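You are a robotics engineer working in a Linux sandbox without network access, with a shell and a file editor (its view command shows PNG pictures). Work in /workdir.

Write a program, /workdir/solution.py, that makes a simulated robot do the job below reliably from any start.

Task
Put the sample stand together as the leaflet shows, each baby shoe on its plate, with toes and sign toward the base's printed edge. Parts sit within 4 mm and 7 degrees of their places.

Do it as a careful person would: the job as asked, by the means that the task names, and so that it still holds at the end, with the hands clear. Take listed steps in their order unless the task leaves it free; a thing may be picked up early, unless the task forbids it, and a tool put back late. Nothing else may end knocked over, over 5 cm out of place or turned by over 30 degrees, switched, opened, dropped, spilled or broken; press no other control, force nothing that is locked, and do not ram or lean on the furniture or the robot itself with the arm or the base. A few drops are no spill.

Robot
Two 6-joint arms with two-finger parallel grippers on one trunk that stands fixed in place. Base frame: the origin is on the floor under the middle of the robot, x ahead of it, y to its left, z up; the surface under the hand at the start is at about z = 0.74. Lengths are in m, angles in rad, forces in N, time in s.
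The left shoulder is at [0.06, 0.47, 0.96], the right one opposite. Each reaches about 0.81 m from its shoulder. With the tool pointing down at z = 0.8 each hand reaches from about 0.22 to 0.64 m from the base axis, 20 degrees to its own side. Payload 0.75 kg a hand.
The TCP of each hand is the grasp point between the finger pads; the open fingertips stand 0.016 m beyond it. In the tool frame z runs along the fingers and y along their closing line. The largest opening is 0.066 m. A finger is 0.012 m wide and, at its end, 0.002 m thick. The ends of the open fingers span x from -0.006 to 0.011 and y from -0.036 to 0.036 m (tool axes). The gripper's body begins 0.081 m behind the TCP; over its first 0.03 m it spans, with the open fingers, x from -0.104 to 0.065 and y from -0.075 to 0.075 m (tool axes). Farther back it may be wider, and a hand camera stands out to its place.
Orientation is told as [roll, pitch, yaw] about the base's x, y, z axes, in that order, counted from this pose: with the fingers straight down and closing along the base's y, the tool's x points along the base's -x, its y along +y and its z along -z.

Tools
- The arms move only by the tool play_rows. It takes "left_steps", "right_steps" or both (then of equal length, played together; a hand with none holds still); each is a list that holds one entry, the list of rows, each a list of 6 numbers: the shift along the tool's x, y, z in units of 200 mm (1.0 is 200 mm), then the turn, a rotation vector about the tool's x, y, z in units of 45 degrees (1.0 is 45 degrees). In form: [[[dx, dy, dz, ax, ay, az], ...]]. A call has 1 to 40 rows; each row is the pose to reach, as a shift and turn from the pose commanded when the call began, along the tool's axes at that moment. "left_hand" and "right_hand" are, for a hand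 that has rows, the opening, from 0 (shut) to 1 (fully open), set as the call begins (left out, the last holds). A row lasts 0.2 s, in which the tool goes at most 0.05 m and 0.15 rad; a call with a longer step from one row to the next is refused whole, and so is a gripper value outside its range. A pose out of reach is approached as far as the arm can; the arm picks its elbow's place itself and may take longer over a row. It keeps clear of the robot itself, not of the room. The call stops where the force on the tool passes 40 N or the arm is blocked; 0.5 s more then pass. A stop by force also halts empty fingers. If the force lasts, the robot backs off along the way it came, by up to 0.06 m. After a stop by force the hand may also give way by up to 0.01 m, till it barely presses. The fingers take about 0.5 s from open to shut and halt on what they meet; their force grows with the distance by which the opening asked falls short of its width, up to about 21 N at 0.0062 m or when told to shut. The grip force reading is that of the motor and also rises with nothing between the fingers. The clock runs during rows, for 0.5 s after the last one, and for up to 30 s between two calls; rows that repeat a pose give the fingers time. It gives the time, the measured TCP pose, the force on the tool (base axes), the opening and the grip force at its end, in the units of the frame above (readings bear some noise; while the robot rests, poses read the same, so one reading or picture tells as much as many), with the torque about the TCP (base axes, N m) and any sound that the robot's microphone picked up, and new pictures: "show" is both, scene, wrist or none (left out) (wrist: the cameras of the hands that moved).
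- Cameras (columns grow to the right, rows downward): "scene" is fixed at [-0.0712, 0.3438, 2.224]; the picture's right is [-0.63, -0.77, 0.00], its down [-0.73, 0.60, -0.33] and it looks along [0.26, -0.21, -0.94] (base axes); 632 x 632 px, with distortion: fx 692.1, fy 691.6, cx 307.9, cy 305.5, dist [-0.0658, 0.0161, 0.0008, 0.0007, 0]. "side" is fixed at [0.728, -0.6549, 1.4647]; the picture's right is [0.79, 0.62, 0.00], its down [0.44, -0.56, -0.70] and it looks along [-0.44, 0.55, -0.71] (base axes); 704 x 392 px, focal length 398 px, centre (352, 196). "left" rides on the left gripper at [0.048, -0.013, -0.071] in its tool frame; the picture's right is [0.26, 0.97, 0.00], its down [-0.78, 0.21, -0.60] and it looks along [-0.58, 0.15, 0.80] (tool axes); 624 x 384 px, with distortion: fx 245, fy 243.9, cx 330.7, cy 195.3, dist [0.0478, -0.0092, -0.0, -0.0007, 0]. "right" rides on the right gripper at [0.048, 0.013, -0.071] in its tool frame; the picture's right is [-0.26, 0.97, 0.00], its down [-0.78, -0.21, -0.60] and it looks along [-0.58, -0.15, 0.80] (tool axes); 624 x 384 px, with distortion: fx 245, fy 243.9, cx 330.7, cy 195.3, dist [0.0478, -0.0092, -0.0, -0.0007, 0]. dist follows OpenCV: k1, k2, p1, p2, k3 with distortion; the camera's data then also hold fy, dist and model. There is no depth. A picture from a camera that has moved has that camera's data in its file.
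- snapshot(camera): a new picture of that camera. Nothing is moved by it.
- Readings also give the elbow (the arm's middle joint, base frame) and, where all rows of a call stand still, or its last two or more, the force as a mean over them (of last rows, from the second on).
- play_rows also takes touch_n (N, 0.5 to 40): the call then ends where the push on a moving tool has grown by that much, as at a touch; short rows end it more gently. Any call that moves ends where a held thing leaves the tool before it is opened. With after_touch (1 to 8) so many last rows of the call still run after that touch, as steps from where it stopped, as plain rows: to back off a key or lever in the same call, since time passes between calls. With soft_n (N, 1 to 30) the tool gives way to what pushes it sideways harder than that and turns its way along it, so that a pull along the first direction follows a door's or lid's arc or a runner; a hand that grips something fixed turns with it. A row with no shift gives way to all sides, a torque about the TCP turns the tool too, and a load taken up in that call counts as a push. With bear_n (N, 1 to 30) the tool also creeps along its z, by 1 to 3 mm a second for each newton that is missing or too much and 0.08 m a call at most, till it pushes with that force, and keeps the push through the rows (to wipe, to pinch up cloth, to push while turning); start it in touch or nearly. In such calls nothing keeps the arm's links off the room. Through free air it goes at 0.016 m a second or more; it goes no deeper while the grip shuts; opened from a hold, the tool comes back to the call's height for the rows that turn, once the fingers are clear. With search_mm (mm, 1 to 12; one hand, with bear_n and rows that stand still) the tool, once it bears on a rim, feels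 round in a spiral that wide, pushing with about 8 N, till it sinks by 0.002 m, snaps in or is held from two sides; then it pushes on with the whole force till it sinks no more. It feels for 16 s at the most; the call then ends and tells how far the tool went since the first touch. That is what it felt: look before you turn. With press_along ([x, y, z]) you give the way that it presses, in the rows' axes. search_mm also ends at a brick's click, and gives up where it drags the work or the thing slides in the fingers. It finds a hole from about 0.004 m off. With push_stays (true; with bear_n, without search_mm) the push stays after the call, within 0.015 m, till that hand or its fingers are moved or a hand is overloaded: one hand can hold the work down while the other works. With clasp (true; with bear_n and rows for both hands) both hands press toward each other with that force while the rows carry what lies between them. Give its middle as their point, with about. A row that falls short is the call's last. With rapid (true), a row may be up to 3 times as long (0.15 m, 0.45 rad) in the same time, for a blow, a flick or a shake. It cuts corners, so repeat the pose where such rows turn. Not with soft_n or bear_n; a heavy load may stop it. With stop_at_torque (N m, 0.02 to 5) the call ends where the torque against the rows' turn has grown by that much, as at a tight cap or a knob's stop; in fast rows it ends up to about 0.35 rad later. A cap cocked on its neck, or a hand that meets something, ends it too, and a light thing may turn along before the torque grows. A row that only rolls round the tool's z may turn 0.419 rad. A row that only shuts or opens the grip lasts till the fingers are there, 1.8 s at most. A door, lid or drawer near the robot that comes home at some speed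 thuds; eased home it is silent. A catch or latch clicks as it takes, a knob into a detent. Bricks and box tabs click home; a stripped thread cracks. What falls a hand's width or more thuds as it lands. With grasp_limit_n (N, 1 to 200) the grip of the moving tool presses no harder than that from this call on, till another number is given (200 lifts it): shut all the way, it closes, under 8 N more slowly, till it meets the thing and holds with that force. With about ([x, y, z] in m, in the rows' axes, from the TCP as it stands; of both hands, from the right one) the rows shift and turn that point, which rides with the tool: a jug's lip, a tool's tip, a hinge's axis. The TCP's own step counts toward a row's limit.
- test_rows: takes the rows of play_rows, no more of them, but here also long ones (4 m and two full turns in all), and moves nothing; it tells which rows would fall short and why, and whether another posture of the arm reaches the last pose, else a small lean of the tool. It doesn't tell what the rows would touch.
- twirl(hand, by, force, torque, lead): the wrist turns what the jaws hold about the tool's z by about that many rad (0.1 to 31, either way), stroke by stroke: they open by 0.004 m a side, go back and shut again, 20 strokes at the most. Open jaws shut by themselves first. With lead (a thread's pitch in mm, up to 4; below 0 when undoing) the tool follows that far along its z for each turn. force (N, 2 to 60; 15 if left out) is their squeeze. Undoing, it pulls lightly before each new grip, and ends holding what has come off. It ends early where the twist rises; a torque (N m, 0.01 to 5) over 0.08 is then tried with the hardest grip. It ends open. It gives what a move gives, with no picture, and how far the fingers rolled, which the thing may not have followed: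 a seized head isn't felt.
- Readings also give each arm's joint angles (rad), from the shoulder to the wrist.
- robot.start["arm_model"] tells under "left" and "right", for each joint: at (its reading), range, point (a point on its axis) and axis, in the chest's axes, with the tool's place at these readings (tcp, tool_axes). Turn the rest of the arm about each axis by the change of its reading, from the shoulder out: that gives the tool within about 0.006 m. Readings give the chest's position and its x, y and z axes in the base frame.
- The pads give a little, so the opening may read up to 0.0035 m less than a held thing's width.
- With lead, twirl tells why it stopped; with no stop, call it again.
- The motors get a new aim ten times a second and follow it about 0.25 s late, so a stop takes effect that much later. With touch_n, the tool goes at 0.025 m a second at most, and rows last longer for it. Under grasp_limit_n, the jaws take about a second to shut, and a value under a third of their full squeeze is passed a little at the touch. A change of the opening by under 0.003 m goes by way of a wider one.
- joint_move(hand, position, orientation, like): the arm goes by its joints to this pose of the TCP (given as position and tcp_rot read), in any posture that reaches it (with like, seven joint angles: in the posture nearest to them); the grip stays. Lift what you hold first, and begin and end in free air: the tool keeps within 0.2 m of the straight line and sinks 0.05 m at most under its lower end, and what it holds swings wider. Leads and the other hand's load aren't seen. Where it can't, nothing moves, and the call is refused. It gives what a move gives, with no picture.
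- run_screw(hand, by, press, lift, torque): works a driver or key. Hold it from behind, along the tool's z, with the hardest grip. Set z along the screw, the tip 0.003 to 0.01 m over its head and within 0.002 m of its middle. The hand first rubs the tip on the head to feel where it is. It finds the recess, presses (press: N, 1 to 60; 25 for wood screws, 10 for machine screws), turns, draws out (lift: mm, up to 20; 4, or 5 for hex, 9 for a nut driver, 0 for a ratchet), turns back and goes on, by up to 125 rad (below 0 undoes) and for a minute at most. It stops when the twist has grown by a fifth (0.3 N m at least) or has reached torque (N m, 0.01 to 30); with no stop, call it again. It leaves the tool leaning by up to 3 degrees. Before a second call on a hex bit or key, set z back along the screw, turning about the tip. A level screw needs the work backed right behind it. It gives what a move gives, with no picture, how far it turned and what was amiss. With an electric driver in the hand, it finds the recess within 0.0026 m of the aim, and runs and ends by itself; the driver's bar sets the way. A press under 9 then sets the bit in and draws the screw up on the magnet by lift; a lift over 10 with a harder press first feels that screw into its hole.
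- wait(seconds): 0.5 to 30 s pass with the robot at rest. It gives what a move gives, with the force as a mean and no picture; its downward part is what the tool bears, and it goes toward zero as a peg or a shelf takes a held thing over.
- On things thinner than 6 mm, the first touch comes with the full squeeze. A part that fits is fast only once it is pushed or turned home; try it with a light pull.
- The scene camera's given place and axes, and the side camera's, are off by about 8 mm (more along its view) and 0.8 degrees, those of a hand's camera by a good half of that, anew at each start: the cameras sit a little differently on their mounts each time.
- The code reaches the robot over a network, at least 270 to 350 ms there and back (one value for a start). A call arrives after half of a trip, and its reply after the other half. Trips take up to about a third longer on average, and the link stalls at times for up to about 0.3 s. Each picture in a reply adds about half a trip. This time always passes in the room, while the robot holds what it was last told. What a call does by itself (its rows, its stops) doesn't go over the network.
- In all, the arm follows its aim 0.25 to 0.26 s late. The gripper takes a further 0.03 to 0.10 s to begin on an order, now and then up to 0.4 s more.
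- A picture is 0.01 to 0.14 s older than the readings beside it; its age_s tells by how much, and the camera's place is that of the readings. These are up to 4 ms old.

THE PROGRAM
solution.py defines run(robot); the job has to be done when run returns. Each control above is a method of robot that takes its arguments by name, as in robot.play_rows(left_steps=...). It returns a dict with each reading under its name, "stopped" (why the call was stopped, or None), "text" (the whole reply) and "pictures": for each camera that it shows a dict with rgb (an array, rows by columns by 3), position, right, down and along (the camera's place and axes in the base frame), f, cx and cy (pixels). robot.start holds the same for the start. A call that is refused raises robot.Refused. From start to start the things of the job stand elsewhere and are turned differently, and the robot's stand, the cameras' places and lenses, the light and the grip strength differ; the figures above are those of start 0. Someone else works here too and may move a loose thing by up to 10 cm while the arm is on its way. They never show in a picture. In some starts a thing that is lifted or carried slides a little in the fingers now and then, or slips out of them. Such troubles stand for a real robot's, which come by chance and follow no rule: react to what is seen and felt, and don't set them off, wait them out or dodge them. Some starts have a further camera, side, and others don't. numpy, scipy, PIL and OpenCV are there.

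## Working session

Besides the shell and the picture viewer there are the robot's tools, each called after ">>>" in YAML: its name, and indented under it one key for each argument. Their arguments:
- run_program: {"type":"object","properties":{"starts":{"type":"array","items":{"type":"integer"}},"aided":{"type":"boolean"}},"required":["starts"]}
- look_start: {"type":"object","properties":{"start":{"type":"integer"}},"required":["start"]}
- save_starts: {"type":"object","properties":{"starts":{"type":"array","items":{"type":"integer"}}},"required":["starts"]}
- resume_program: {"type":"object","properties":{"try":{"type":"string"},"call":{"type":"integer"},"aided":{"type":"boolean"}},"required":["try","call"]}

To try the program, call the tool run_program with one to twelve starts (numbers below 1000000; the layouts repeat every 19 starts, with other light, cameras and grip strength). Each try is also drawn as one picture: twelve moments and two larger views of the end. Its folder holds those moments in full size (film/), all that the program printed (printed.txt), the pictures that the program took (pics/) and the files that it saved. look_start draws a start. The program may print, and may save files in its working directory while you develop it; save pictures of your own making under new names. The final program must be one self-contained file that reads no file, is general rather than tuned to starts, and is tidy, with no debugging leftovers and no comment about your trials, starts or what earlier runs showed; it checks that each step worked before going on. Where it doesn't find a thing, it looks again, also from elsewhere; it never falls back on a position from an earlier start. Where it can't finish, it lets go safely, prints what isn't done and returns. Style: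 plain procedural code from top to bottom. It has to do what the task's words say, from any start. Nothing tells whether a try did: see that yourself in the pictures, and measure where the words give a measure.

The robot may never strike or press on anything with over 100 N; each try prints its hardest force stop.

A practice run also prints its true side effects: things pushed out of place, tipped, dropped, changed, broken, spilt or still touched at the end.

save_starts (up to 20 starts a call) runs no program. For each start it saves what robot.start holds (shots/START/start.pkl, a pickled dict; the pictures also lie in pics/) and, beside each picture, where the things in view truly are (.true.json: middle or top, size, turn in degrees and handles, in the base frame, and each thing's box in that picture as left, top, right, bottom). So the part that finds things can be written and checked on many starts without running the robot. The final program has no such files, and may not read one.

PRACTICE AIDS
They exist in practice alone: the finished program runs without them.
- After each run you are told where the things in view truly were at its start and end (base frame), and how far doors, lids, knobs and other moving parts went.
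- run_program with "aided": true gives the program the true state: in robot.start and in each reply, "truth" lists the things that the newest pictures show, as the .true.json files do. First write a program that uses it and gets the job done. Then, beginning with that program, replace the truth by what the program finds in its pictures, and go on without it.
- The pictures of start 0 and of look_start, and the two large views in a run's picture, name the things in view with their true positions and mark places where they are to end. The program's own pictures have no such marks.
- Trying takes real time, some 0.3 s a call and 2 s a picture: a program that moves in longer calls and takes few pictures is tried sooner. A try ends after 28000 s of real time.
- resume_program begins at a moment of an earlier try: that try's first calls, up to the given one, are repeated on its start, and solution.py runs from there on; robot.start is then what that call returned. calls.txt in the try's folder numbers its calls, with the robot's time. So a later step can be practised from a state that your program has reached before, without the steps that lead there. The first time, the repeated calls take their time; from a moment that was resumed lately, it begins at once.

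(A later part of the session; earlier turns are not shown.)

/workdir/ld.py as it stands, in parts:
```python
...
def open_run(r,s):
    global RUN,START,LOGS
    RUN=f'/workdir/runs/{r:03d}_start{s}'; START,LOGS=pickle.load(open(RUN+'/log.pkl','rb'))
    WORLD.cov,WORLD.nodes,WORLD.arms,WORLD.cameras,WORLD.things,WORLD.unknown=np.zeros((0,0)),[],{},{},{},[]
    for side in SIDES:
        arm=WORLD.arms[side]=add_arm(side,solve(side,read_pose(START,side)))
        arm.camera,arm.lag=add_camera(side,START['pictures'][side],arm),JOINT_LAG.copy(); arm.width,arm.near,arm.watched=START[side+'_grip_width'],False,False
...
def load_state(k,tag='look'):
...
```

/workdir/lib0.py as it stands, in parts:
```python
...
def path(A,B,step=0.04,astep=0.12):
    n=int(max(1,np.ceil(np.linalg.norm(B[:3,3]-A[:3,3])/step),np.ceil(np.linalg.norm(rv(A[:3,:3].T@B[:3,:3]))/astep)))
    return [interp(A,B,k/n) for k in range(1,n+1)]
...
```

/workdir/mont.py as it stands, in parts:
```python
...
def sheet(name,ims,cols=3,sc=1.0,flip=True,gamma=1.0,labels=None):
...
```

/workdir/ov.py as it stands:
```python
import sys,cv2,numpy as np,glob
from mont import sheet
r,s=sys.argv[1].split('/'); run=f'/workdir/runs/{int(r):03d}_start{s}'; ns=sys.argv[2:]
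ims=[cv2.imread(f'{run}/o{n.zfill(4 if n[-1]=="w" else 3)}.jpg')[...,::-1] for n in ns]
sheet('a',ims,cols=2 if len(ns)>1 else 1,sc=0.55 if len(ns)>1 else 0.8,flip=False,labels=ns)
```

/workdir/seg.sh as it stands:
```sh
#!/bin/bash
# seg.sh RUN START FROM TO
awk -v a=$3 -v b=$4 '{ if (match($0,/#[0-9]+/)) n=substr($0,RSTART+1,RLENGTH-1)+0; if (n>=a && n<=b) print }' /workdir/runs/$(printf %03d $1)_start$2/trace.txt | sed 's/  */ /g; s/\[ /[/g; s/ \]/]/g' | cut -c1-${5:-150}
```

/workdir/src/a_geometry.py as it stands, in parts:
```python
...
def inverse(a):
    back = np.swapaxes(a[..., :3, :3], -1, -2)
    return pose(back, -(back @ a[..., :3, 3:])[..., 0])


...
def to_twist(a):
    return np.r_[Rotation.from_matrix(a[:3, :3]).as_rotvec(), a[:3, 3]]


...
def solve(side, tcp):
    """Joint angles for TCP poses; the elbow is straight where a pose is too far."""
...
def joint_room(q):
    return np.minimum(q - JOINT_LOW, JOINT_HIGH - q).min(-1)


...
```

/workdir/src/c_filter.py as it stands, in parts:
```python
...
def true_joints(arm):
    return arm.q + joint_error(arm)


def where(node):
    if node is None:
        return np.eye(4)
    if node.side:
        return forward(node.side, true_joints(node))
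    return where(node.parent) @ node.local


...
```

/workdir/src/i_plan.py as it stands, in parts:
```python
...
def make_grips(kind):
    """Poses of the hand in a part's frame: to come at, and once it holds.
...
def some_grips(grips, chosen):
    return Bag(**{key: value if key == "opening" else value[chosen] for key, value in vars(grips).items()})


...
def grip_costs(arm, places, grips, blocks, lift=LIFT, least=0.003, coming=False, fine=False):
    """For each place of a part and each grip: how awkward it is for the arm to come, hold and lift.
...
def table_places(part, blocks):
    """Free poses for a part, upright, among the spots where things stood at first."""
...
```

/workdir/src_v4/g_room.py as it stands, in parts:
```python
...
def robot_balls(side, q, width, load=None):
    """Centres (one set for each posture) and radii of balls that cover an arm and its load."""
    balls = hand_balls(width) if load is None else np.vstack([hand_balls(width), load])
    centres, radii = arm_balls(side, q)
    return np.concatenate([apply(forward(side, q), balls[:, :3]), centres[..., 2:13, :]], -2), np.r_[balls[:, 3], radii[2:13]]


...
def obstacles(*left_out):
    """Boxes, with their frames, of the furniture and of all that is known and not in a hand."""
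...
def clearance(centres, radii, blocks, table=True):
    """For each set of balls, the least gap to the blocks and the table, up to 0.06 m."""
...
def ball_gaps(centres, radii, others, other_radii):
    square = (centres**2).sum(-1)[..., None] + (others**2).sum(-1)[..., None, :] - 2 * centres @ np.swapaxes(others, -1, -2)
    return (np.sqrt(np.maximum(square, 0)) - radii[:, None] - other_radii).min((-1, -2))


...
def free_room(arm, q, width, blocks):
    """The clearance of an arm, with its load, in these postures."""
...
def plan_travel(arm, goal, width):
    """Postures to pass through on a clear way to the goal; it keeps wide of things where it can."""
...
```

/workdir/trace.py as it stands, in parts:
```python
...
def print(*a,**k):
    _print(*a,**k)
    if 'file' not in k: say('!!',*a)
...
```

```bash
cd /workdir; ./seg.sh 22 21 140 215 120 | grep -v ' at \[' | uniq | awk 'NR<28' ; echo; ./seg.sh 22 28 250 272 120 | grep -v ' at \[' | head -16; echo; ./seg.sh 22 20 195 214 120| head -20
```

```text
 #145 look w35.9 | long p T73/1,T78/1 (-0,-0,1)y-1t0 | base T71/0,T82/1 (-1,-0,-0)y-0t0
 seated [0.2 -0.3 0.6 0.4 0.7 1.3]
#145 pick left hand sign post grip (0,0,100)p30s0.0
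 #147 conf w35.9 | sign p T81/1 (3,-1,-1)y-0t0
 #148 conf w35.9 | sign p T81/2 (2,-1,-1)y-0t0
 #149 look w35.9 | sign p T85/2 (2,-1,-0)y-0t0
 #153 hold w15.3 | sign p T75/1 (2,-1,0)y-0t1 | base - (-1,-0,-0)y-0t0
!! FORCED DROP sign post lift
 #156 hold MOVED[-0.1 0.4 -0. -0.3 -0.1 8.] w15.1 | sign p T63/0 (3,-0,46)y-0t0 | base - (-1,-0,-0)y-0t0
#156 set_in left hand sign post 0
 #157 hold MOVED[-2.4 -6.6 0.1 10. -3.7 0.4] w15.5 | sign p T55/12 (3,2,45)y-0t3 | base T80/0 (-1,-0,-0)y-0t0
 #161 hold w15.4 | sign p -,T59/2 (3,2,46)y-0t3 | base T66/3,T89/0 (-1,-0,-0)y-0t0
 #163 hold MOVED[-0.8 -12.3 -0.6 15.9 -1.8 8.7] w15.9 | sign p -,T56/14 (5,2,34)y-1t7 | base T75/1,T79/0 (-1,-0,-0)y-0t0
 #165 hold MOVED[-0. -7.8 -0.6 17. 1.1 -16.1] w15.8 | sign p -,T69/5 (-0,-3,-1)y-0t6 | base T75/1,T78/0 (-1,-0,-0)y-0t0
 #180 hold MOVED[0.5 3.6 0.6 -7.4 0.8 -0.5] w15.0 | sign p -,T79/5 (0,-2,-1)y1t8 | base T67/1,T86/0 (-1,-0,-0)y-0t0
 #182 hold MOVED[0.9 -3.6 -0. 5.7 1.5 1.4] w15.0 | sign p -,T83/10 (1,-2,0)y0t10 | base T77/0,T88/0 (-1,-0,-0)y-0t0
 #194 hold w15.2 | sign p -,T71/23 (1,-1,0)y-1t9 | base T73/0,T77/0 (-1,-0,-0)y-0t0
 #196 hold w15.2 | sign p -,T79/5 (-0,0,1)y-1t9 | base T76/0,T78/0 (-1,-0,-0)y-0t0
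 #208 look w36.4 | sign p -,T69/1 (1,0,-0)y-0t0 | base T76/0,T86/0 (-1,-0,-0)y-0t0
 seated [0.1 -0.2 0. -0.4 0.2 0.9]
#208 pick left hand low plate grip (0,-12,16)p0s0.0
!! low plate: no clear way for the right hand
#208 recover low plate
#208 pick left hand low plate grip (0,-12,16)p20s0.0
!! low plate: no clear way for the right hand
#208 recover low plate
#208 pick left hand low plate grip (0,-12,16)p-20s0.0

 #250 hold w51.6 | middle T67/2,T82/0 (-1,0,1)y1t0 | base T72/1,T89/0 (1,7,-0)y1t0
 #253 look w66.0 | middle T75/5,T85/1 (-0,-0,1)y0t0 | base T78/0,T86/0 (1,7,-0)y1t0
 seated [-0.4 -0.8 -0.2 0.4 -0.6 1.3]
#253 pick left hand high plate grip (0,-26,16)p45s2.2
 #255 conf w66.0 | high p T72/11 (-4,4,1)y1t0
 #256 conf w66.0 | high p T73/2 (-4,4,1)y1t0
 #257 look w66.0 | high p T56/2 (-4,4,1)y1t0
 #263 hold w50.8 | high p T62/0 (-3,5,1)y1t1 | base - (1,7,-0)y1t0
!! high plate: no way is seen to bring the high plate to its place
#263 recover high plate
!! high plate: no way is seen to bring the high plate to its place
#263 recover high plate
!! high plate: no way is seen to bring the high plate to its place
#263 recover high plate
!! high plate: no way is seen to bring the high plate to its place
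#263 recover high plate

 #195 at [0.3 0. -0.2 0.1 1. 5.6] miss [-0.4 0.2 -1.5]
 #196 at [0.4 0.2 -0.1 0. 1.6 1.3] miss [-0.9 0.4 -1.7]
 #197 at [0.5 0. -0.6 0.6 2.4 1.2] miss [-1.4 0.6 -3.7]
 #200 look w36.0 | sign p T62/1,T82/3 (1,-0,0)y-0t0 | base T71/0,T84/0 (-3,0,-0)y0t0
 seated [-0. -0.1 -0.1 -0.1 0.8 1.3]
#200 pick left hand low plate grip (0,-12,16)p0s0.0
 #202 conf w65.8 | low pl T70/4 (0,0,1)y-0t0
 #203 conf w65.8 | low pl T68/2 (0,0,1)y-0t0
 #204 look w65.8 | low pl T71/1 (0,0,1)y-0t0
 #208 hold w51.7 | low pl T87/7 (-1,-0,1)y0t1 | base - (-3,0,-0)y0t0
#208 set_in left hand low plate 0
!! low plate: the left hand was stopped: stopped in row 16 (left hand): the held thing left the tool; the commanded pose
#209 recover low plate
#210 find_again low plate
 #211 look w0.1 | low pl - - [middle plate F26/2]
 #212 look w0.1 | low pl - - [middle plate F27/3]
 found True 0.40 (3,2,-0)y-174t14
!! low plate: no way is seen to bring the low plate to its place
#212 recover low plate
!! low plate: no way is seen to bring the low plate to its place
```

```bash
cd /workdir; cat > d1.py <<'EOF'
exec(open('ld.py').read())
np.set_printoptions(precision=2)
open_run(22,21); load_state(208,'recover'); R=WORLD.arms['right']; L=WORLD.arms['left']
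print('R',true_joints(R),where(R)[:3,3],'L',true_joints(L),where(L)[:3,3],'room',joint_room(true_joints(R)))
q=true_joints(R)[None]; c,r=robot_balls('right',q,R.width)
print('obst',clearance(c,r,obstacles()),'other',ball_gaps(c,r,*robot_balls('left',true_joints(L),L.width)),'parked',free_room(R,PARKED['right'][None],R.width,obstacles()))
for t in WORLD.things.values():
    g=clearance(c,r,[(LEAFLET_STEPS if t.kind=='leaflet' else t.shape.boxes,where(t))],table=False)[0]
    if g<.06: print(t.name,g)
print('left parks',plan_travel(L,PARKED['left'],L.width) is not None)
WORLD.grips={kind: make_grips(kind) for kind in ("plate",)}
open_run(22,28); load_state(263,'recover'); part=WORLD.things['high plate']; arm=part.parent
grips=WORLD.grips['plate']; blocks=obstacles(part); grips=some_grips(grips,np.r_[part.grip.index,np.flatnonzero(grips.slant==0)]); grips.held[0]=inverse(part.local)
pl=table_places(part,blocks); put=grip_costs(arm,pl,grips,blocks); print(len(pl),'put',np.isfinite(put[:,0]).sum(),to_twist(inverse(part.grip.held)@grips.held[0])*U,part.grip.back)
hands=pl@grips.held[0]; print((joint_room(solve('left',hands))>.012).sum(), clearance(*robot_balls('left',solve('left',hands),.066),[]).max())
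EOF
python3 d1.py
```

```text
R [ 1.43  1.02  0.49 -0.4   1.3  -2.61] [0.22 0.16 0.91] L [-0.95  0.7   1.35  0.76  1.75 -2.34] [0.41 0.22 0.9 ] room 0.15611328525443502
obst [0.03] other [0.02] parked [0.06]
left parks True
140 put 0 [-7.44 -0.27 -5.69  1.65 -0.67  2.51] 0.055
79 0.007411863704935517
```

```bash
cd /workdir; ./seg.sh 22 22 215 245 110 | grep -v ' at \[' | head -12; python3 - <<'EOF'
import cv2,numpy as np,glob
from mont import sheet
f=lambda s,k:cv2.imread(glob.glob(f'/workdir/runs/022_start{s}/st/{k:03d}*t.png')[0])[::-1,::-1,::-1]
import os
print([os.path.basename(x) for x in sorted(glob.glob('/workdir/runs/022_start22/st/2[2-4]*.png'))][:30])
ims=[f(20,211),f(20,212)]+[cv2.imread(x)[::-1,::-1,::-1] for x in sorted(glob.glob('/workdir/runs/022_start22/st/2[2-4]*left.png'))[-12:-8]]
sheet('a',ims,cols=2,sc=1,flip=False)
EOF
```

```text
 #216 look w0.1 | middle - -
 #217 look w0.1 | middle - -
 #218 look w0.1 | middle - -
 #219 look w0.1 | middle - -
 #220 look w0.1 | middle - -
 #221 look w0.1 | middle - -
 #222 look w0.1 | middle - -
 #223 look w0.1 | middle - -
 #225 look w66.2 | middle - -
 #226 look w66.2 | middle - -
 #227 look w66.2 | middle - -
 #230 look w0.1 | middle - -
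['220left.png', '221left.png', '222left.png', '223left.png', '225right.png', '226right.png', '227right.png', '229scene.png', '230left.png', '231left.png', '232left.png', '233left.png', '234left.png', '236right.png', '237right.png', '238right.png', '239right.png', '240right.png', '242scene.png']
```

View /workdir/v/a.png

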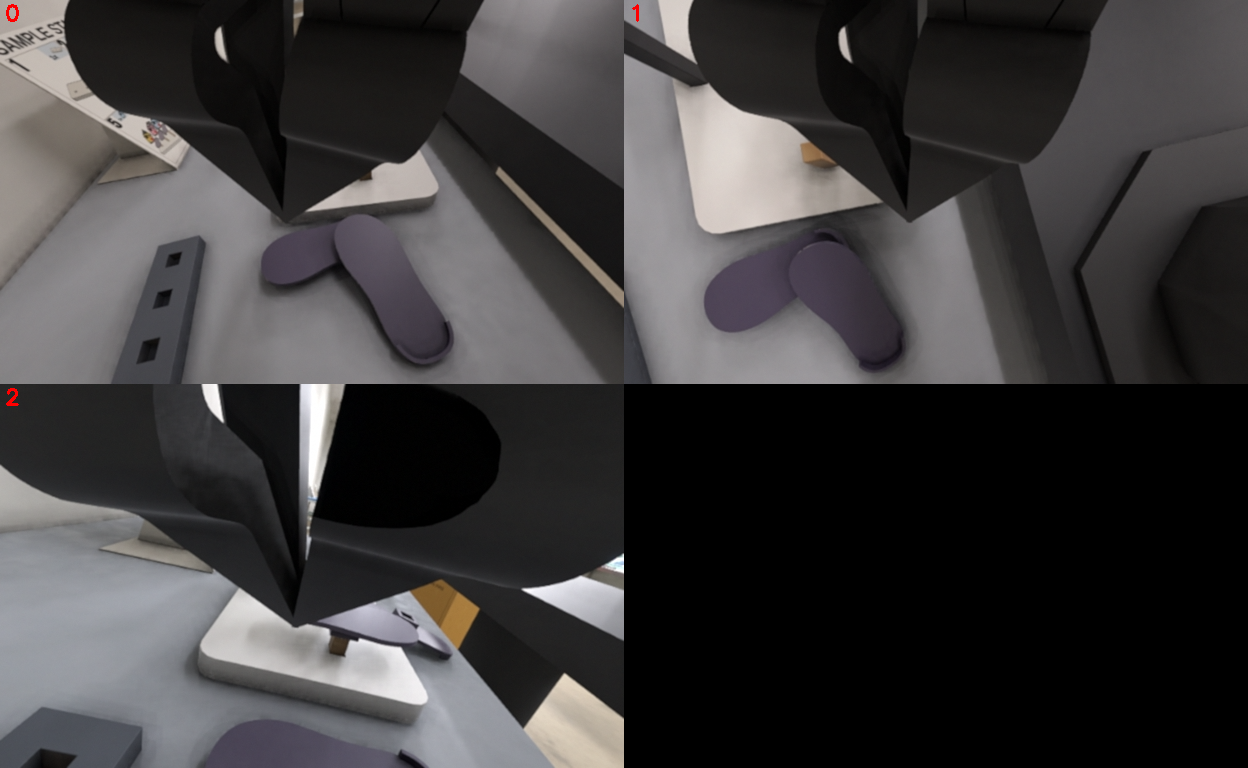

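```bash
cd /workdir; ./seg.sh 22 27 128 360 118 | grep -v ' at \[' | uniq | grep -v 'no way\|recover' | awk 'NR<62' | cut -c1-105
```

```text
 #132 hold w15.0 | short - (2,-22,-16)y-2t90 | base T36/0 (2,-3,-1)y-0t0
#132 set_in left hand short post 0
 #133 hold w15.0 | short - (-5,-22,-16)y-2t90 | base T87/0 (2,-3,-1)y-0t0
 #136 hold w15.0 | short -,- (-5,-23,-16)y-2t90 | base T73/1,T85/0 (2,-3,-1)y-0t0 [middle plate -,F25/1]
 #138 hold w15.0 | short -,- (-2,-21,-18)y-2t95 | base T73/3,T83/1 (2,-3,-0)y-0t0
 #140 hold w15.0 | short -,- (-3,-21,-19)y-2t96 | base T69/1,T78/0 (2,-3,-1)y-0t0
 #157 look w36.0 | short T46/4,T57/3 (-4,-20,-19)y-1t90 | base T66/0,T80/0 (2,-3,-0)y-0t0
!! short post: the short post isn't in its place
#157 pick left hand short post grip (0,0,50)p10s0.0
 #160 conf w36.0 | short T78/4 (-4,-19,-20)y-1t90 | base T87/1 (2,-3,-0)y-0t0
 #161 conf w36.0 | short T76/1 (-4,-20,-20)y-0t90 | base T88/0 (2,-3,-0)y-0t0
 #162 look w36.0 | short T73/1 (-4,-19,-20)y-1t90 | base T86/0 (2,-3,-0)y-0t0
 #166 hold MOVED[0.5 0.1 0.1 -0.2 -8.7 -9.2] w14.7 | short T45/6 (-7,-28,-28)y-0t90 | base T87/0 (2,-3,-0
#166 set_in left hand short post 0
 #167 hold w14.7 | short - (-7,-27,-29)y-0t92 | base T75/0 (2,-3,-0)y-0t0
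 #170 hold w14.7 | short -,- (-7,-26,-29)y-0t92 | base T67/1,T75/1 (2,-3,-0)y-0t0
 #172 hold MOVED[-3.6 0.1 0. 1.4 -10.6 -7.8] w14.7 | short -,T41/4 (-11,-31,-40)y-0t97 | base T64/1,T86/0
 #174 hold MOVED[0.3 0.2 0.1 1.4 -4.3 -5.2] w14.7 | short F6/0,T47/5 (-10,-32,-48)y-0t101 | base T61/1,T9
 #192 hold MOVED[-11.2 0.2 0.1 -0.4 -7.4 3.2] w14.7 | short F5/1,T40/1 (-4,-46,-36)y-0t89 | base T62/0,T7
 #194 hold w14.7 | short -,- (-2,-38,-45)y0t100 | base T62/0,T82/0 (2,-3,-0)y-0t0
 #215 hold MOVED[5. -0.1 -0. 0. 5.9 3.] w14.7 | short F8/2,T43/2 (-9,-32,-43)y0t100 | base T65/0,T73/0 (2
 #217 hold MOVED[-2.8 -0. -0.1 1.5 -10.1 -10.9] w14.7 | short F9/1,T50/4 (-12,-45,-50)y0t95 | base T65/0,
 #235 hold w14.7 | short -,- (2,-35,-59)y0t109 | base T65/1,T81/1 (2,-3,-0)y-0t0
 #237 hold w14.7 | short -,- (2,-34,-59)y0t109 | base T66/0,T87/0 (2,-3,-0)y-0t0
!! short post: the short post doesn't go in
#257 set_in left hand short post 0
 #259 hold w14.7 | short - (-5,-39,-56)y-0t103 | base T77/0 (2,-3,-0)y-0t0
 #262 hold w14.7 | short -,- (-5,-38,-55)y-0t103 | base T79/1,T74/1 (2,-3,-0)y-0t0
 #264 hold w14.7 | short -,- (-1,-45,-51)y-0t98 | base T86/0,T77/0 (2,-3,-0)y-0t0
 #266 hold MOVED[-9.2 0. -0.3 -0.1 -6.1 3.9] w14.7 | short F6/3,T49/1 (-2,-47,-47)y-1t98 | base T81/1,T75
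 #283 hold MOVED[-2.4 -0. -0.1 1.5 -7.6 -13.8] w14.7 | short F4/2,T50/2 (-11,-44,-66)y-1t103 | base T84/0
 #285 hold MOVED[-2.9 -0.2 0.1 2.2 -6.2 -9.8] w14.7 | short F5/1,T42/2 (-11,-47,-78)y0t105 | base T79/1,T
 #303 hold w14.7 | short F8/2,T41/0 (10,-30,-85)y0t120 | base T83/0,T88/0 (2,-3,-0)y-0t0
 #305 hold w14.7 | short F6/0,T45/1 (10,-32,-85)y0t119 | base T80/0,T89/0 (2,-3,-0)y-1t0
 #326 hold w14.7 | short -,- (-8,-28,-86)y-0t118 | base T82/0,T91/0 (2,-3,-0)y-1t0
 #328 hold w14.7 | short -,- (-8,-29,-86)y-0t118 | base T82/0,T91/0 (2,-3,-0)y-1t0
!! short post: the short post doesn't go in
#344 put left hand short post [507.1 337.6 740.]
 #346 hold w14.7 | short - (33,-21,-83)y0t112 | base T84/0 (2,-3,-1)y-1t0 [middle plate F22/2]
 #347 hold w14.7 | short - (33,-21,-82)y-1t110 | base T85/1 (2,-3,-1)y-1t0
 #351 conf w35.8 | short - (51,-2,20)y-32t90
!! short post: the short post isn't seen where it was
#351 find_again short post
 #352 look w35.8 | short F2/0 (51,-2,20)y-32t90
 #353 look w35.8 | short - (51,-2,20)y-32t90
 #354 look w35.8 | short F2/0 (51,-2,20)y-32t90
 #355 look w35.8 | short F0/0 (51,-2,20)y-32t90
 #356 look w35.8 | short - (51,-2,20)y-32t90
 found True 0.60 (0,-0,-3)y1t90
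!! stopped: the short post won't come to its place
#356 clear_hands
!! not in place: short post, sign post, low plate, middle plate, high plate, yellow shoe, pink shoe, blue
real 1249 cpu 107 MB 512
```

```bash
cd /workdir; grep -n -A16 'FORCED DROP' runs/022_start27/trace.txt | sed 's/  */ /g' | cut -c1-110; python3 ov.py 022/27 125 132 2>&1 | tail -1
```

```text
59:!! FORCED DROP short post hover
60-!! short post: the short post is no longer in the left hand
61-#121 recover short post
62-#121 find_again short post
63- #122 look w0.2 | short - -
64- #123 look w0.2 | short - -
65- found True 0.68 (5,-14,-7)y-1t90
66-#123 pick left hand short post grip (0,0,39)p20s0.0
67- #124 conf MOVED[ 0.1 0. -0. -2.7 -8.9 -7.9] w36.1 | short T53/6 (3,-23,-15)y-1t90
68- #125 conf w36.1 | short T58/3 (3,-22,-16)y-1t90
69- #126 look w36.1 | short T55/1 (3,-22,-16)y-1t90
70- #132 hold w15.0 | short - (2,-22,-16)y-2t90 | base T36/0 (2,-3,-1)y-0t0
71-#132 set_in left hand short post 0
72- #133 hold w15.0 | short - (-5,-22,-16)y-2t90 | base T87/0 (2,-3,-1)y-0t0
73- #136 hold w15.0 | short -,- (-5,-23,-16)y-2t90 | base T73/1,T85/0 (2,-3,-1)y-0t0 [middle plate -,F25/1]
74- #138 hold w15.0 | short -,- (-2,-21,-18)y-2t95 | base T73/3,T83/1 (2,-3,-0)y-0t0
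75- #140 hold w15.0 | short -,- (-3,-21,-19)y-2t96 | base T69/1,T78/0 (2,-3,-1)y-0t0
```

View /workdir/v/a.png

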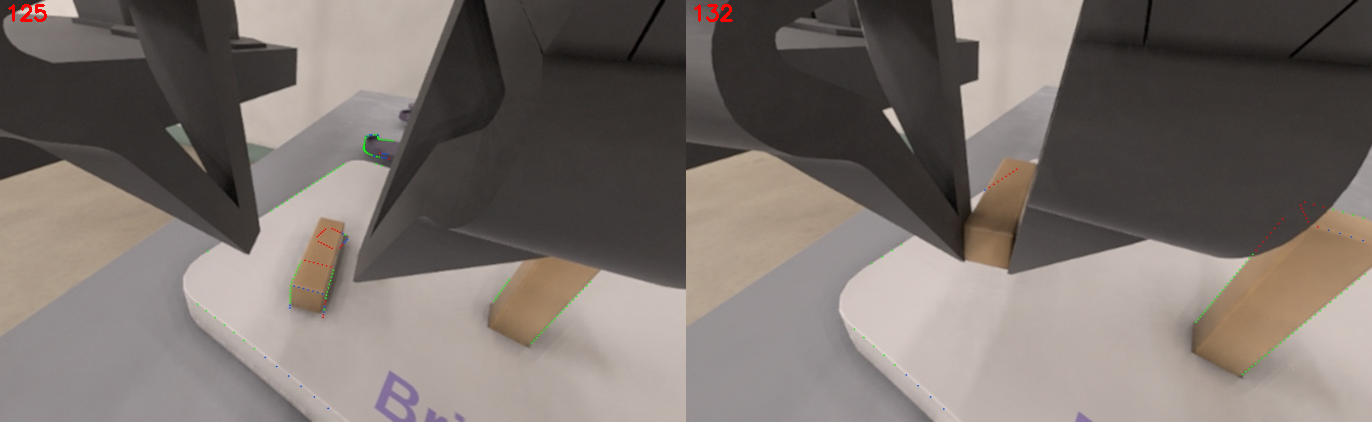

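```bash
cd /workdir; ls; wc -l src/*.py; cat solution.py
```

```text
all20.pkl
b_shapes_ba.py
ba.py
c1.py
c2.py
cal.pkl
cal0.py
cal1.py
cal2.py
col.pkl
cu.py
d1.py
dev.py
ds.py
e1.py
e10.py
e2.py
e3.py
e4.py
e5.py
e6.py
e7.py
e8.py
e9.py
ed.py
ex.py
fin.py
fing.pkl
fo.py
fo1.txt
fo2.txt
gl.py
h1.txt
h2.txt
ho.py
kin.py
ld.py
leaf.pkl
lib0.py
lib1.py
m1.py
m2.py
m3.py
m4.py
m5.py
m6.py
m7.py
m8.py
mont.py
ov.py
p1.py
pics
q1.py
q2.py
q3.py
q4.py
q5.py
q6.py
q7.py
rs.py
runs
seg.sh
sh.py
sh2.py
shoe_ds.pkl
shoe_fit.pkl
shoe_p.pkl
shoeviews.pkl
shots
sl.py
sm.py
solution.py
sp.pkl
sp20.pkl
src
src.pkl
src_v1
src_v2
src_v2.pkl
src_v3
src_v4
start0
t1.py
t2.py
t3.py
t4.py
t5.py
t6.py
t7.py
t8.py
t9.py
tr.py
trace.py
v
vis0.py
wr.py
   149 src/a_geometry.py
   219 src/b_shapes.py
   130 src/c_filter.py
   363 src/d_vision.py
   272 src/e_find.py
   118 src/f_motion.py
   148 src/g_room.py
   255 src/h_look.py
   266 src/i_plan.py
   419 src/j_act.py
  2339 total
import glob,os
os.environ['OMP_NUM_THREADS']=os.environ['OPENBLAS_NUM_THREADS']='1'
for f in sorted(glob.glob('/workdir/src/[a-z]_*.py')): exec(compile(open(f).read(),f,'exec'))
cv2.setNumThreads(1)
exec(open('/workdir/dev.py').read())
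exec(open('/workdir/trace.py').read())
```

```bash
cd /workdir; cat src/j_act.py
```

```text
# ---------------------------------------------------------------- taking hold and letting go

SLIDE = spread((0.004, 0.08, 0.004), (0.005, 0.0002, 0.005))


def confirm(arm, thing, reply=None):
    """Look at a thing that the hand is about to go near; it may have been moved, or misjudged from afar."""
    views = look(arm, reply, skip=thing)
    spins = np.pi / 8 * np.array((-3, -2, -1, 1, 2, 3, 4) if thing.kind == "sign post" else (-1, 1, 2) if thing.kind in POST_LENGTH else ())
    if not track_afresh(views, thing, thing.local @ turn(Z, spins), spread((0.01, 0.01, 0.12), (0.005, 0.005, 0.002)), loyalty=0.06):
        thing.misses = 9
        raise Trouble(f"the {thing.name} isn't seen where it was")


def pinch_in(part):
    """The pose, in a held part, of the spot between the finger pads."""
    return inverse(part.local) @ shift(*PINCH)


def in_fingers(arm, grip):
    return arm.width > grip.width - (0.007 if grip.width > 0.01 else 0.003)


def check_hold(arm, part, reply=None):
    """Look with a part in hand, and take in whether it has slid in the fingers."""
    if not in_fingers(arm, part.grip):
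        raise Trouble(f"the {part.name} is no longer in the {arm.name}")
    views = look(arm, reply, skip=part)
    sunk = pose(position=np.outer((0.008, 0.016, -0.008), -where(arm)[2, :3])) @ part.local
    track_afresh(views, part, sunk, SLIDE, pinch_in(part), loyalty=0.04)


def take_hold(arm, part, grip):
    """Come at a part, looking again on the way, and shut the fingers on it."""
    goal = lambda back: backed_off(where(part) @ grip.hand, back)
    planned = where(part)

    def as_planned(reply):
        confirm(arm, part, reply)
        distance, angle = apart(planned, where(part))
        return distance < 0.015 and angle < 0.12

    if not as_planned(travel(arm, goal(grip.back + 0.01), grip.opening, show="wrist", rest=3)):
        return False
    if not as_planned(glide(arm, [goal(grip.back)], show="wrist")):
        return False
    arm.near = True
    look(arm, glide(arm, [goal(0.018)], show="wrist"))
    if part.seen is False and not as_planned(None):
        back_away(arm, grip.back)
        return False
    settle(arm, goal(0.018), PINCH, 0.002, 2)
    settle(arm, goal(0), PINCH, 0.0008, 3)
    set_fingers(arm, 0)
    if not in_fingers(arm, grip) or arm.width > grip.width + (0.012 if grip.rough else 0.004 if grip.width > 0.02 else 0.0015):
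        part.misses = 9 * (holder_of(part) is None)
        raise Trouble(f"the {arm.name} has missed the {part.name}")
    attach(part, arm)
    part.grip, part.placed = grip, False
    # The fingers bring the part to their middle and, unless the grip is rough, turn it square.
    pinch, slant = pinch_in(part), np.abs(to_twist(inverse(grip.hand) @ grip.held)).max()
    loosen(part, spread((0.03 + slant, 0.01, 0.04 + slant), (0.0003, 0.003, 0.0003)), pinch)
    if not grip.rough:
        held = grip.held @ shift(*PINCH)
        miss = to_twist(inverse(held) @ pinch)
        soft = 3 if "shoe" in part.kind else 1
        measure((adjoint(inverse(pinch)) @ sensitivity(part, arm))[[0, 2, 4]], miss[[0, 2, 4]], np.multiply((0.012, 0.012, 0.0005), soft))
    return True


def pick(arm, part, grip):
    make_way(arm)
    if take_hold(arm, part, grip):
        up = where(part)[:3, 2] if part.kind == "sign" else Z
        reply = glide(arm, [shift(*up * LIFT) @ where(arm)], 0.004, show="wrist")
        arm.near = False
        if grip.rough:
            pinch = pinch_in(part)
            turned = [part.local @ pose(position=pinch[:3, 3]) @ turn(Z, spin) @ pose(position=-pinch[:3, 3])
                      for spin in np.radians((0, -15, 15, -30, 30))]
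            track_afresh(look(arm, reply, skip=part), part, turned, spread((0.06, 0.04, 0.1), 0.001), pinch)
        check_hold(arm, part, reply)


def back_away(arm, distance):
    """Draw the hand back along its fingers, or else straight up."""
    ways = [backed_off(where(arm), distance), shift(z=distance) @ where(arm), shift(z=0.02) @ backed_off(where(arm), 0.02)]
    rooms = [joint_room(solve(arm.side, straight(where(arm), way, 0.01))).min() for way in ways]
    reply = glide(arm, [ways[np.argmax(np.minimum(rooms, -0.03))]], 0.007, show="wrist")
    arm.near = False
    return reply


def let_go(arm, part, support):
    """Open the fingers and draw back; the part now rests on the support (None is the table)."""
    attach(part, support)
    loosen(part, spread(0.025, (0.0008, 0.0008, 0.002)))
    set_fingers(arm, part.grip.opening)
    return back_away(arm, part.grip.back)


def carry(arm, part, place):
    """Bring the part in hand to a pose."""
    make_way(arm)
    check_hold(arm, part, travel(arm, place @ inverse(part.local), show="wrist", rest=3))


def put(arm, part, place):
    """Stand a part on the table, to take it up again with a better grip."""
    part.puts += 1
    carry(arm, part, shift(z=LIFT) @ place)
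    arm.near = True
    check_hold(arm, part, glide(arm, [shift(z=0.008) @ place @ inverse(part.local)], show="wrist"))
    glide(arm, [shift(z=0.005) @ place @ inverse(part.local)])
    glide(arm, [shift(z=-0.002) @ place @ inverse(part.local)], 0.001, free=False)
    reply = let_go(arm, part, None)
    believe(part, None, place, spread((0.002, 0.002, 9), (9, 9, 0.0003)))
    confirm(arm, part, reply)


def pass_over(giver, part, place, grip):
    """Hold the part out for the other hand, and let go once that has it."""
    carry(giver, part, place)
    taker, first = other_arm(giver), part.grip
    loosen(part, spread(0.004, 0.0005))
    if take_hold(taker, part, grip):
        set_fingers(giver, first.opening)
        back_away(giver, first.back)
        taker.near = False
        park(giver)
        loosen(part, SLIDE / 4, pinch_in(part))
        check_hold(taker, part)


# ---------------------------------------------------------------- setting parts in


def entry_of(name):
    """How a part goes in: tilted, it dips a corner short of the opening and slides on till it catches.

    A post rocks in its hole and goes along with the slide, so the slide has to outrun it.
    """
    diagonals, depth = [(1, 1), (-1, -1), (1, -1), (-1, 1)], BASE_TOP - HOLE_FLOOR
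    rock = lambda length: (HOLE - POST) / depth * (length - depth / 2)
    if name in HOLES:
        return Bag(depth=depth, tilt=0.14, dip=0.0016, ways=diagonals, short=0.0016, past=0.0012)
    if name in PLATE_POSTS:
        past = rock(POST_LENGTH[PLATE_POSTS[name]]) + 0.0015
        return Bag(depth=SOCKET_DEPTH, tilt=-0.14, dip=0.0028, ways=diagonals, short=0.0022, past=past)
    return Bag(depth=SIGN_POST_TOP - SLOT_FLOOR, tilt=0.2, dip=0.001, ways=[(0, 1), (0, -1)], short=0.0015,
               past=rock(SIGN_POST_TOP) + 0.001)


def sight_host(arm, part, host, reply):
    check_hold(arm, part, reply)
    for thing in (host, WORLD.things["base"]):
        if thing.seen is False and thing.misses > 1 and not host.seen:
            thing.misses = 9
            raise Trouble(f"the {thing.name} isn't seen where it was")


def nearest_symmetry(part):
    host, seat = seat_of(part.name)
    return min(symmetries(part.kind), key=lambda symmetry: apart(seat @ symmetry, relative(part, host))[1])


def offset_from_seat(part):
    """The twist from the nearest of a part's proper poses to its pose, in the axes of its seat."""
    host, seat = seat_of(part.name)
    return to_twist(inverse(seat) @ relative(part, host) @ inverse(nearest_symmetry(part)))


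def is_seated(part):
    """What sits in a hole or socket can't be off sideways, so there the pictures get more leeway."""
    off = offset_from_seat(part)
    sideways = 0.003 if part.name in SHOE_PLATES or part.name == "sign" else 0.006
    return np.hypot(*off[3:5]) < sideways and abs(off[5]) < 0.0035 and np.linalg.norm(off[:3]) < 0.1


def take_as_upright(part):
    """A post rights itself in its hole, and the plate with it; both may stay turned a little."""
    base, seat = seat_of(part.name)
    spin = turn(Z, np.clip(offset_from_seat(part)[2], -0.09, 0.09) * (part.kind not in POST_LENGTH))
    relocate(part, base, seat @ spin @ nearest_symmetry(part), spread((0.005, 0.005, 0.02), 0.0003))


def beside_slot(arm, sign, post):
    """Whether the sign has come down beside its post, which has given way."""
    leans = post.local @ shift(z=0.01) @ turn(X, (-0.042, 0.042)) @ shift(z=-0.01)
    track_afresh(look(arm, skip=post), post, leans, spread(0.005, 0.0002), loyalty=0.1)
    off = offset_from_seat(sign)
    take_as_upright(post)
    return abs(off[4]) > 0.005 or off[5] < -0.003


def insert(arm, part, symmetry):
    """Work the part in hand into its hole, socket or slot, and push it home."""
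    (host, seat), entry = seat_of(part.name), entry_of(part.name)
    mouth = lambda: where(host) @ seat @ shift(z=entry.depth)
    foot = lambda: (inverse(mouth()) @ where(part) @ inverse(symmetry))[:3, 3]
    foot_in_hand = lambda: (part.local @ inverse(symmetry))[:3, 3]

    def hand_at(way, along, z, tilt=1.0, spin=0.0):
        lean = turn(unit(np.cross(Z, (*way, 0))), entry.tilt * tilt) @ turn(Z, spin)
        return mouth() @ shift(*np.multiply(way, along), z) @ lean @ symmetry @ inverse(part.local)

    def feel_for_opening(way, short, past):
        """Touch down; then slide with hardly any weight, since friction would hold the part, and press."""
        glide(arm, [hand_at(way, short, -0.0015)], 0.001, free=False)
        sunk, along = max(foot()[2] - 0.0012, -0.002), np.full(2, past + 0.0008)
        for spin in (0, 0.03, -0.03):
            glide(arm, [hand_at(way, along, foot()[2] - 0.0006, spin=spin)], 0.0007, free=False)
            glide(arm, [hand_at(way, past - 0.0007, -0.004, spin=spin)], 0.001, free=False)
            if foot()[2] < min(sunk, -0.0007):
                return True
            if np.max(foot()[:2] * way) > past + 0.001:
                break
            along = along + np.clip(0.7 * (past - foot()[:2] * way), 0, 0.002)
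        return False

    def push_home(way):
        """Go down till the part stops; True if that is at about the right depth."""
        for _ in range(9):
            was = foot()[2]
            glide(arm, [hand_at(way, 0, np.clip(-entry.depth - 0.0025, was - 0.006, was - 0.003), 0)], 0.002, free=False)
            if foot()[2] > was - 0.001:
                return foot()[2] < 0.005 - entry.depth
        return False

    for attempt in range(4):
        q = solve(arm.side, np.array([hand_at(way, 0, 0) for way in entry.ways]))
        gaps = clearance(*robot_balls(arm.side, q, arm.width), obstacles())
        ease = np.minimum(joint_room(q) / 0.15, 1) + np.minimum(gaps / 0.012, 1) + np.minimum(bend_of(q) / 0.6, 1)
        ease[(attempt + part.troubles) % len(q)] += 0.3
        way, wider = entry.ways[ease.argmax()], 0.0004 * attempt
        short, past, over = -entry.short - wider, entry.past + wider, entry.dip + 0.003
        sight_host(arm, part, host, glide(arm, [hand_at(way, short, over + 0.006)], show="wrist"))
        arm.near = True
        sight_host(arm, part, host, glide(arm, [hand_at(way, short, over)], show="wrist"))
        settle(arm, hand_at(way, short, over), foot_in_hand(), 0.0005)
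        if feel_for_opening(way, short, past):
            glide(arm, [hand_at(way, past / 3, -0.006, 0.3), hand_at(way, 0, -0.0075, 0)], 0.0015, free=False)
            if part.kind == "sign":
                check_hold(arm, part)
                settle(arm, hand_at(way, 0, -0.009, 0), foot_in_hand(), 0.0007, 3, free=False)
            home = push_home(way)
            if part.kind == "plate":
                check_hold(arm, part)
                home = foot()[2] < 0.003 - entry.depth or push_home(way)
            if home and not (part.kind == "sign" and beside_slot(arm, part, host)):
                return
        rise(arm, over + 0.004 - foot()[2], 0.003)
    raise Trouble(f"the {part.name} doesn't go in")


def lower_shoe(arm, shoe):
    """Set the shoe down on its plate, again if it is seen to have come down off its spot."""
    plate, seat = seat_of(shoe.name)
    hand_at = lambda z: where(plate) @ seat @ shift(z=z) @ inverse(shoe.local)
    sight_host(arm, shoe, plate, glide(arm, [hand_at(0.025)], show="wrist"))
    arm.near = True
    for _ in range(3):
        sight_host(arm, shoe, plate, glide(arm, [hand_at(0.01)], 0.005, show="wrist"))
        settle(arm, hand_at(0.009), shoe.local[:3, 3], 0.0006)
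        check_hold(arm, shoe, glide(arm, [hand_at(-0.0012)], 0.0015, free=False, show="wrist"))
        off = offset_from_seat(shoe)
        if np.hypot(*off[3:5]) < 0.0016 and off[5] < 0.0025:
            break


def set_in(arm, part, index):
    """Carry a part to its seat, set it in, let go and check."""
    (host, seat), symmetry = seat_of(part.name), symmetries(part.kind)[index]
    carry(arm, part, shift(z=HOVER) @ where(host) @ seat @ symmetry)
    watch(arm, part, shift(z=0.015) @ where(host) @ seat @ symmetry, WORLD.things.get(PLATE_POSTS.get(part.name), host))
    sight_host(arm, part, host, None)
    if part.name in SHOE_PLATES:
        lower_shoe(arm, part)
    else:
        insert(arm, part, symmetry)
    look(arm, let_go(arm, part, host))
    if not part.seen:
        look_over(arm, part, 1, (0.12, 0.22))
    if not part.seen:
        confirm(arm, part)
    part.placed = is_seated(part)
    if not part.placed:
        raise Trouble(f"the {part.name} isn't in its place")
    if host.kind == "base":
        take_as_upright(part)


# ---------------------------------------------------------------- the job


def recover(part):
    """After a trouble: get the hands free, and learn what has become of the part."""
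    part.troubles += 1
    for arm in WORLD.arms.values():
        if not arm.in_step:
            get_in_step(arm)
        holds = holder_of(part) is arm
        if holds and not in_fingers(arm, part.grip):
            attach(part, None)
            part.known, holds = False, False
        try:
            if holds and arm.near:
                rise(arm, 0.03, 0.004)
            elif arm.near:
                set_fingers(arm, max(min(arm.width + 0.02, OPENING), WORLD.grips[part.kind].opening))
                back_away(arm, 0.06)
        except Trouble as trouble:
            print(f"{part.name}: {trouble}")
            if not arm.in_step:
                get_in_step(arm)
        arm.near = False


def update_lost(part):
    """Find the part again if it is lost, and any other loose thing that has gone from its spot."""
    for thing in WORLD.things.values():
        loose = thing.parent is None and thing.kind not in ("leaflet", "block")
        if thing is part and not thing.known or loose and thing.known and thing.misses > 3:
            if not find_again(thing, fallen=not thing.known) and thing is part:
                raise Defeat(f"the {part.name} can't be found")
            thing.misses = 0
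        elif thing is part and thing.misses > 3 and not holder_of(thing):
            attach(thing, None)
            thing.known = False
            return update_lost(part)


def bring_home(part, step):
    """Carry a part to its place, in as many steps as that takes."""
    for _ in range(16):
        try:
            update_lost(part)
            step = step or next_step(part, goals_of(part.name))
            if step.what == "pick":
                pick(step.arm, part, step.grip)
            elif step.what == "put":
                put(step.arm, part, step.place)
            elif step.what == "pass":
                pass_over(step.arm, part, step.place, step.grip)
            elif step.what == "seat":
                set_in(step.arm, part, step.index)
            else:
                raise Trouble(f"no way is seen to bring the {part.name} to its place")
        except Trouble as trouble:
            print(f"{part.name}: {trouble}")
            if step and step.what in ("pick", "seat") and all(thing.misses < 9 for thing in WORLD.things.values()):
                part.failures.append((step.what, step.arm.side, (step if step.what == "pick" else part).grip.hand))
            recover(part)
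        if part.placed:
            return
        step = None
    raise Defeat(f"the {part.name} won't come to its place")


def not_done():
    return [name for names in STEPS for name in names if name not in WORLD.things or not WORLD.things[name].placed]


def assemble():
    for names in STEPS:
        while todo := [name for name in names if name in not_done()]:
            bring_home(*easiest(todo))


def check_stand():
    """Look the stand over with both hands, and mark the shoes and the sign if they are out of place."""
    parts = [WORLD.things[name] for name in (*SHOE_PLATES, "sign")]
    points, views, seen = np.vstack([edge_points(part, 25) for part in parts]), [], set()
    for part in parts:
        loosen(part, spread(0.01, 0.001))
    for arm in WORLD.arms.values():
        make_way(arm)
        for _ in range(2):
            views += look_at(arm, points, (0.2, 0.3), views, subjects=parts)
            seen |= {part for part in parts if part.seen}
    for part in parts:
        if part not in seen and part.misses:
            arm = nearest_arms(middle(part))[0]
            make_way(arm)
            found = track_afresh(look_over(arm, part, 1, (0.14, 0.24)), part, [part.local], spread(0.06, 0.005))
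            part.misses = 0 if found else 9
        part.placed = part.misses < 9 and is_seated(part)


def clear_hands():
    """Put down what is still held, and draw the arms back."""
    for part in [thing for thing in WORLD.things.values() if holder_of(thing)]:
        recover(part)
        if arm := holder_of(part):
            blocks = obstacles(part)
            places = table_places(part, blocks)
            grip = Bag(held=inverse(part.local)[None], back=part.grip.back, opening=part.grip.opening)
            put(arm, part, places[grip_costs(arm, places, grip, blocks).argmin()])
    for arm in WORLD.arms.values():
        park(arm)


def run(robot):
    try:
        get_ready(robot)
        WORLD.grips = {kind: make_grips(kind) for kind in (*HOLES, "plate", *SHOE_PLATES, "sign")}
        find_everything()
        for _ in range(3):
            assemble()
            check_stand()
            if not not_done():
                break
    except (Trouble, Defeat, robot.Refused) as reason:
        print(f"stopped: {reason}")
    try:
        clear_hands()
    except (Trouble, robot.Refused) as reason:
        print(f"the hands may not be clear: {reason}")
    print("not in place: " + ", ".join(not_done()) if not_done() else "the stand is put together")
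```

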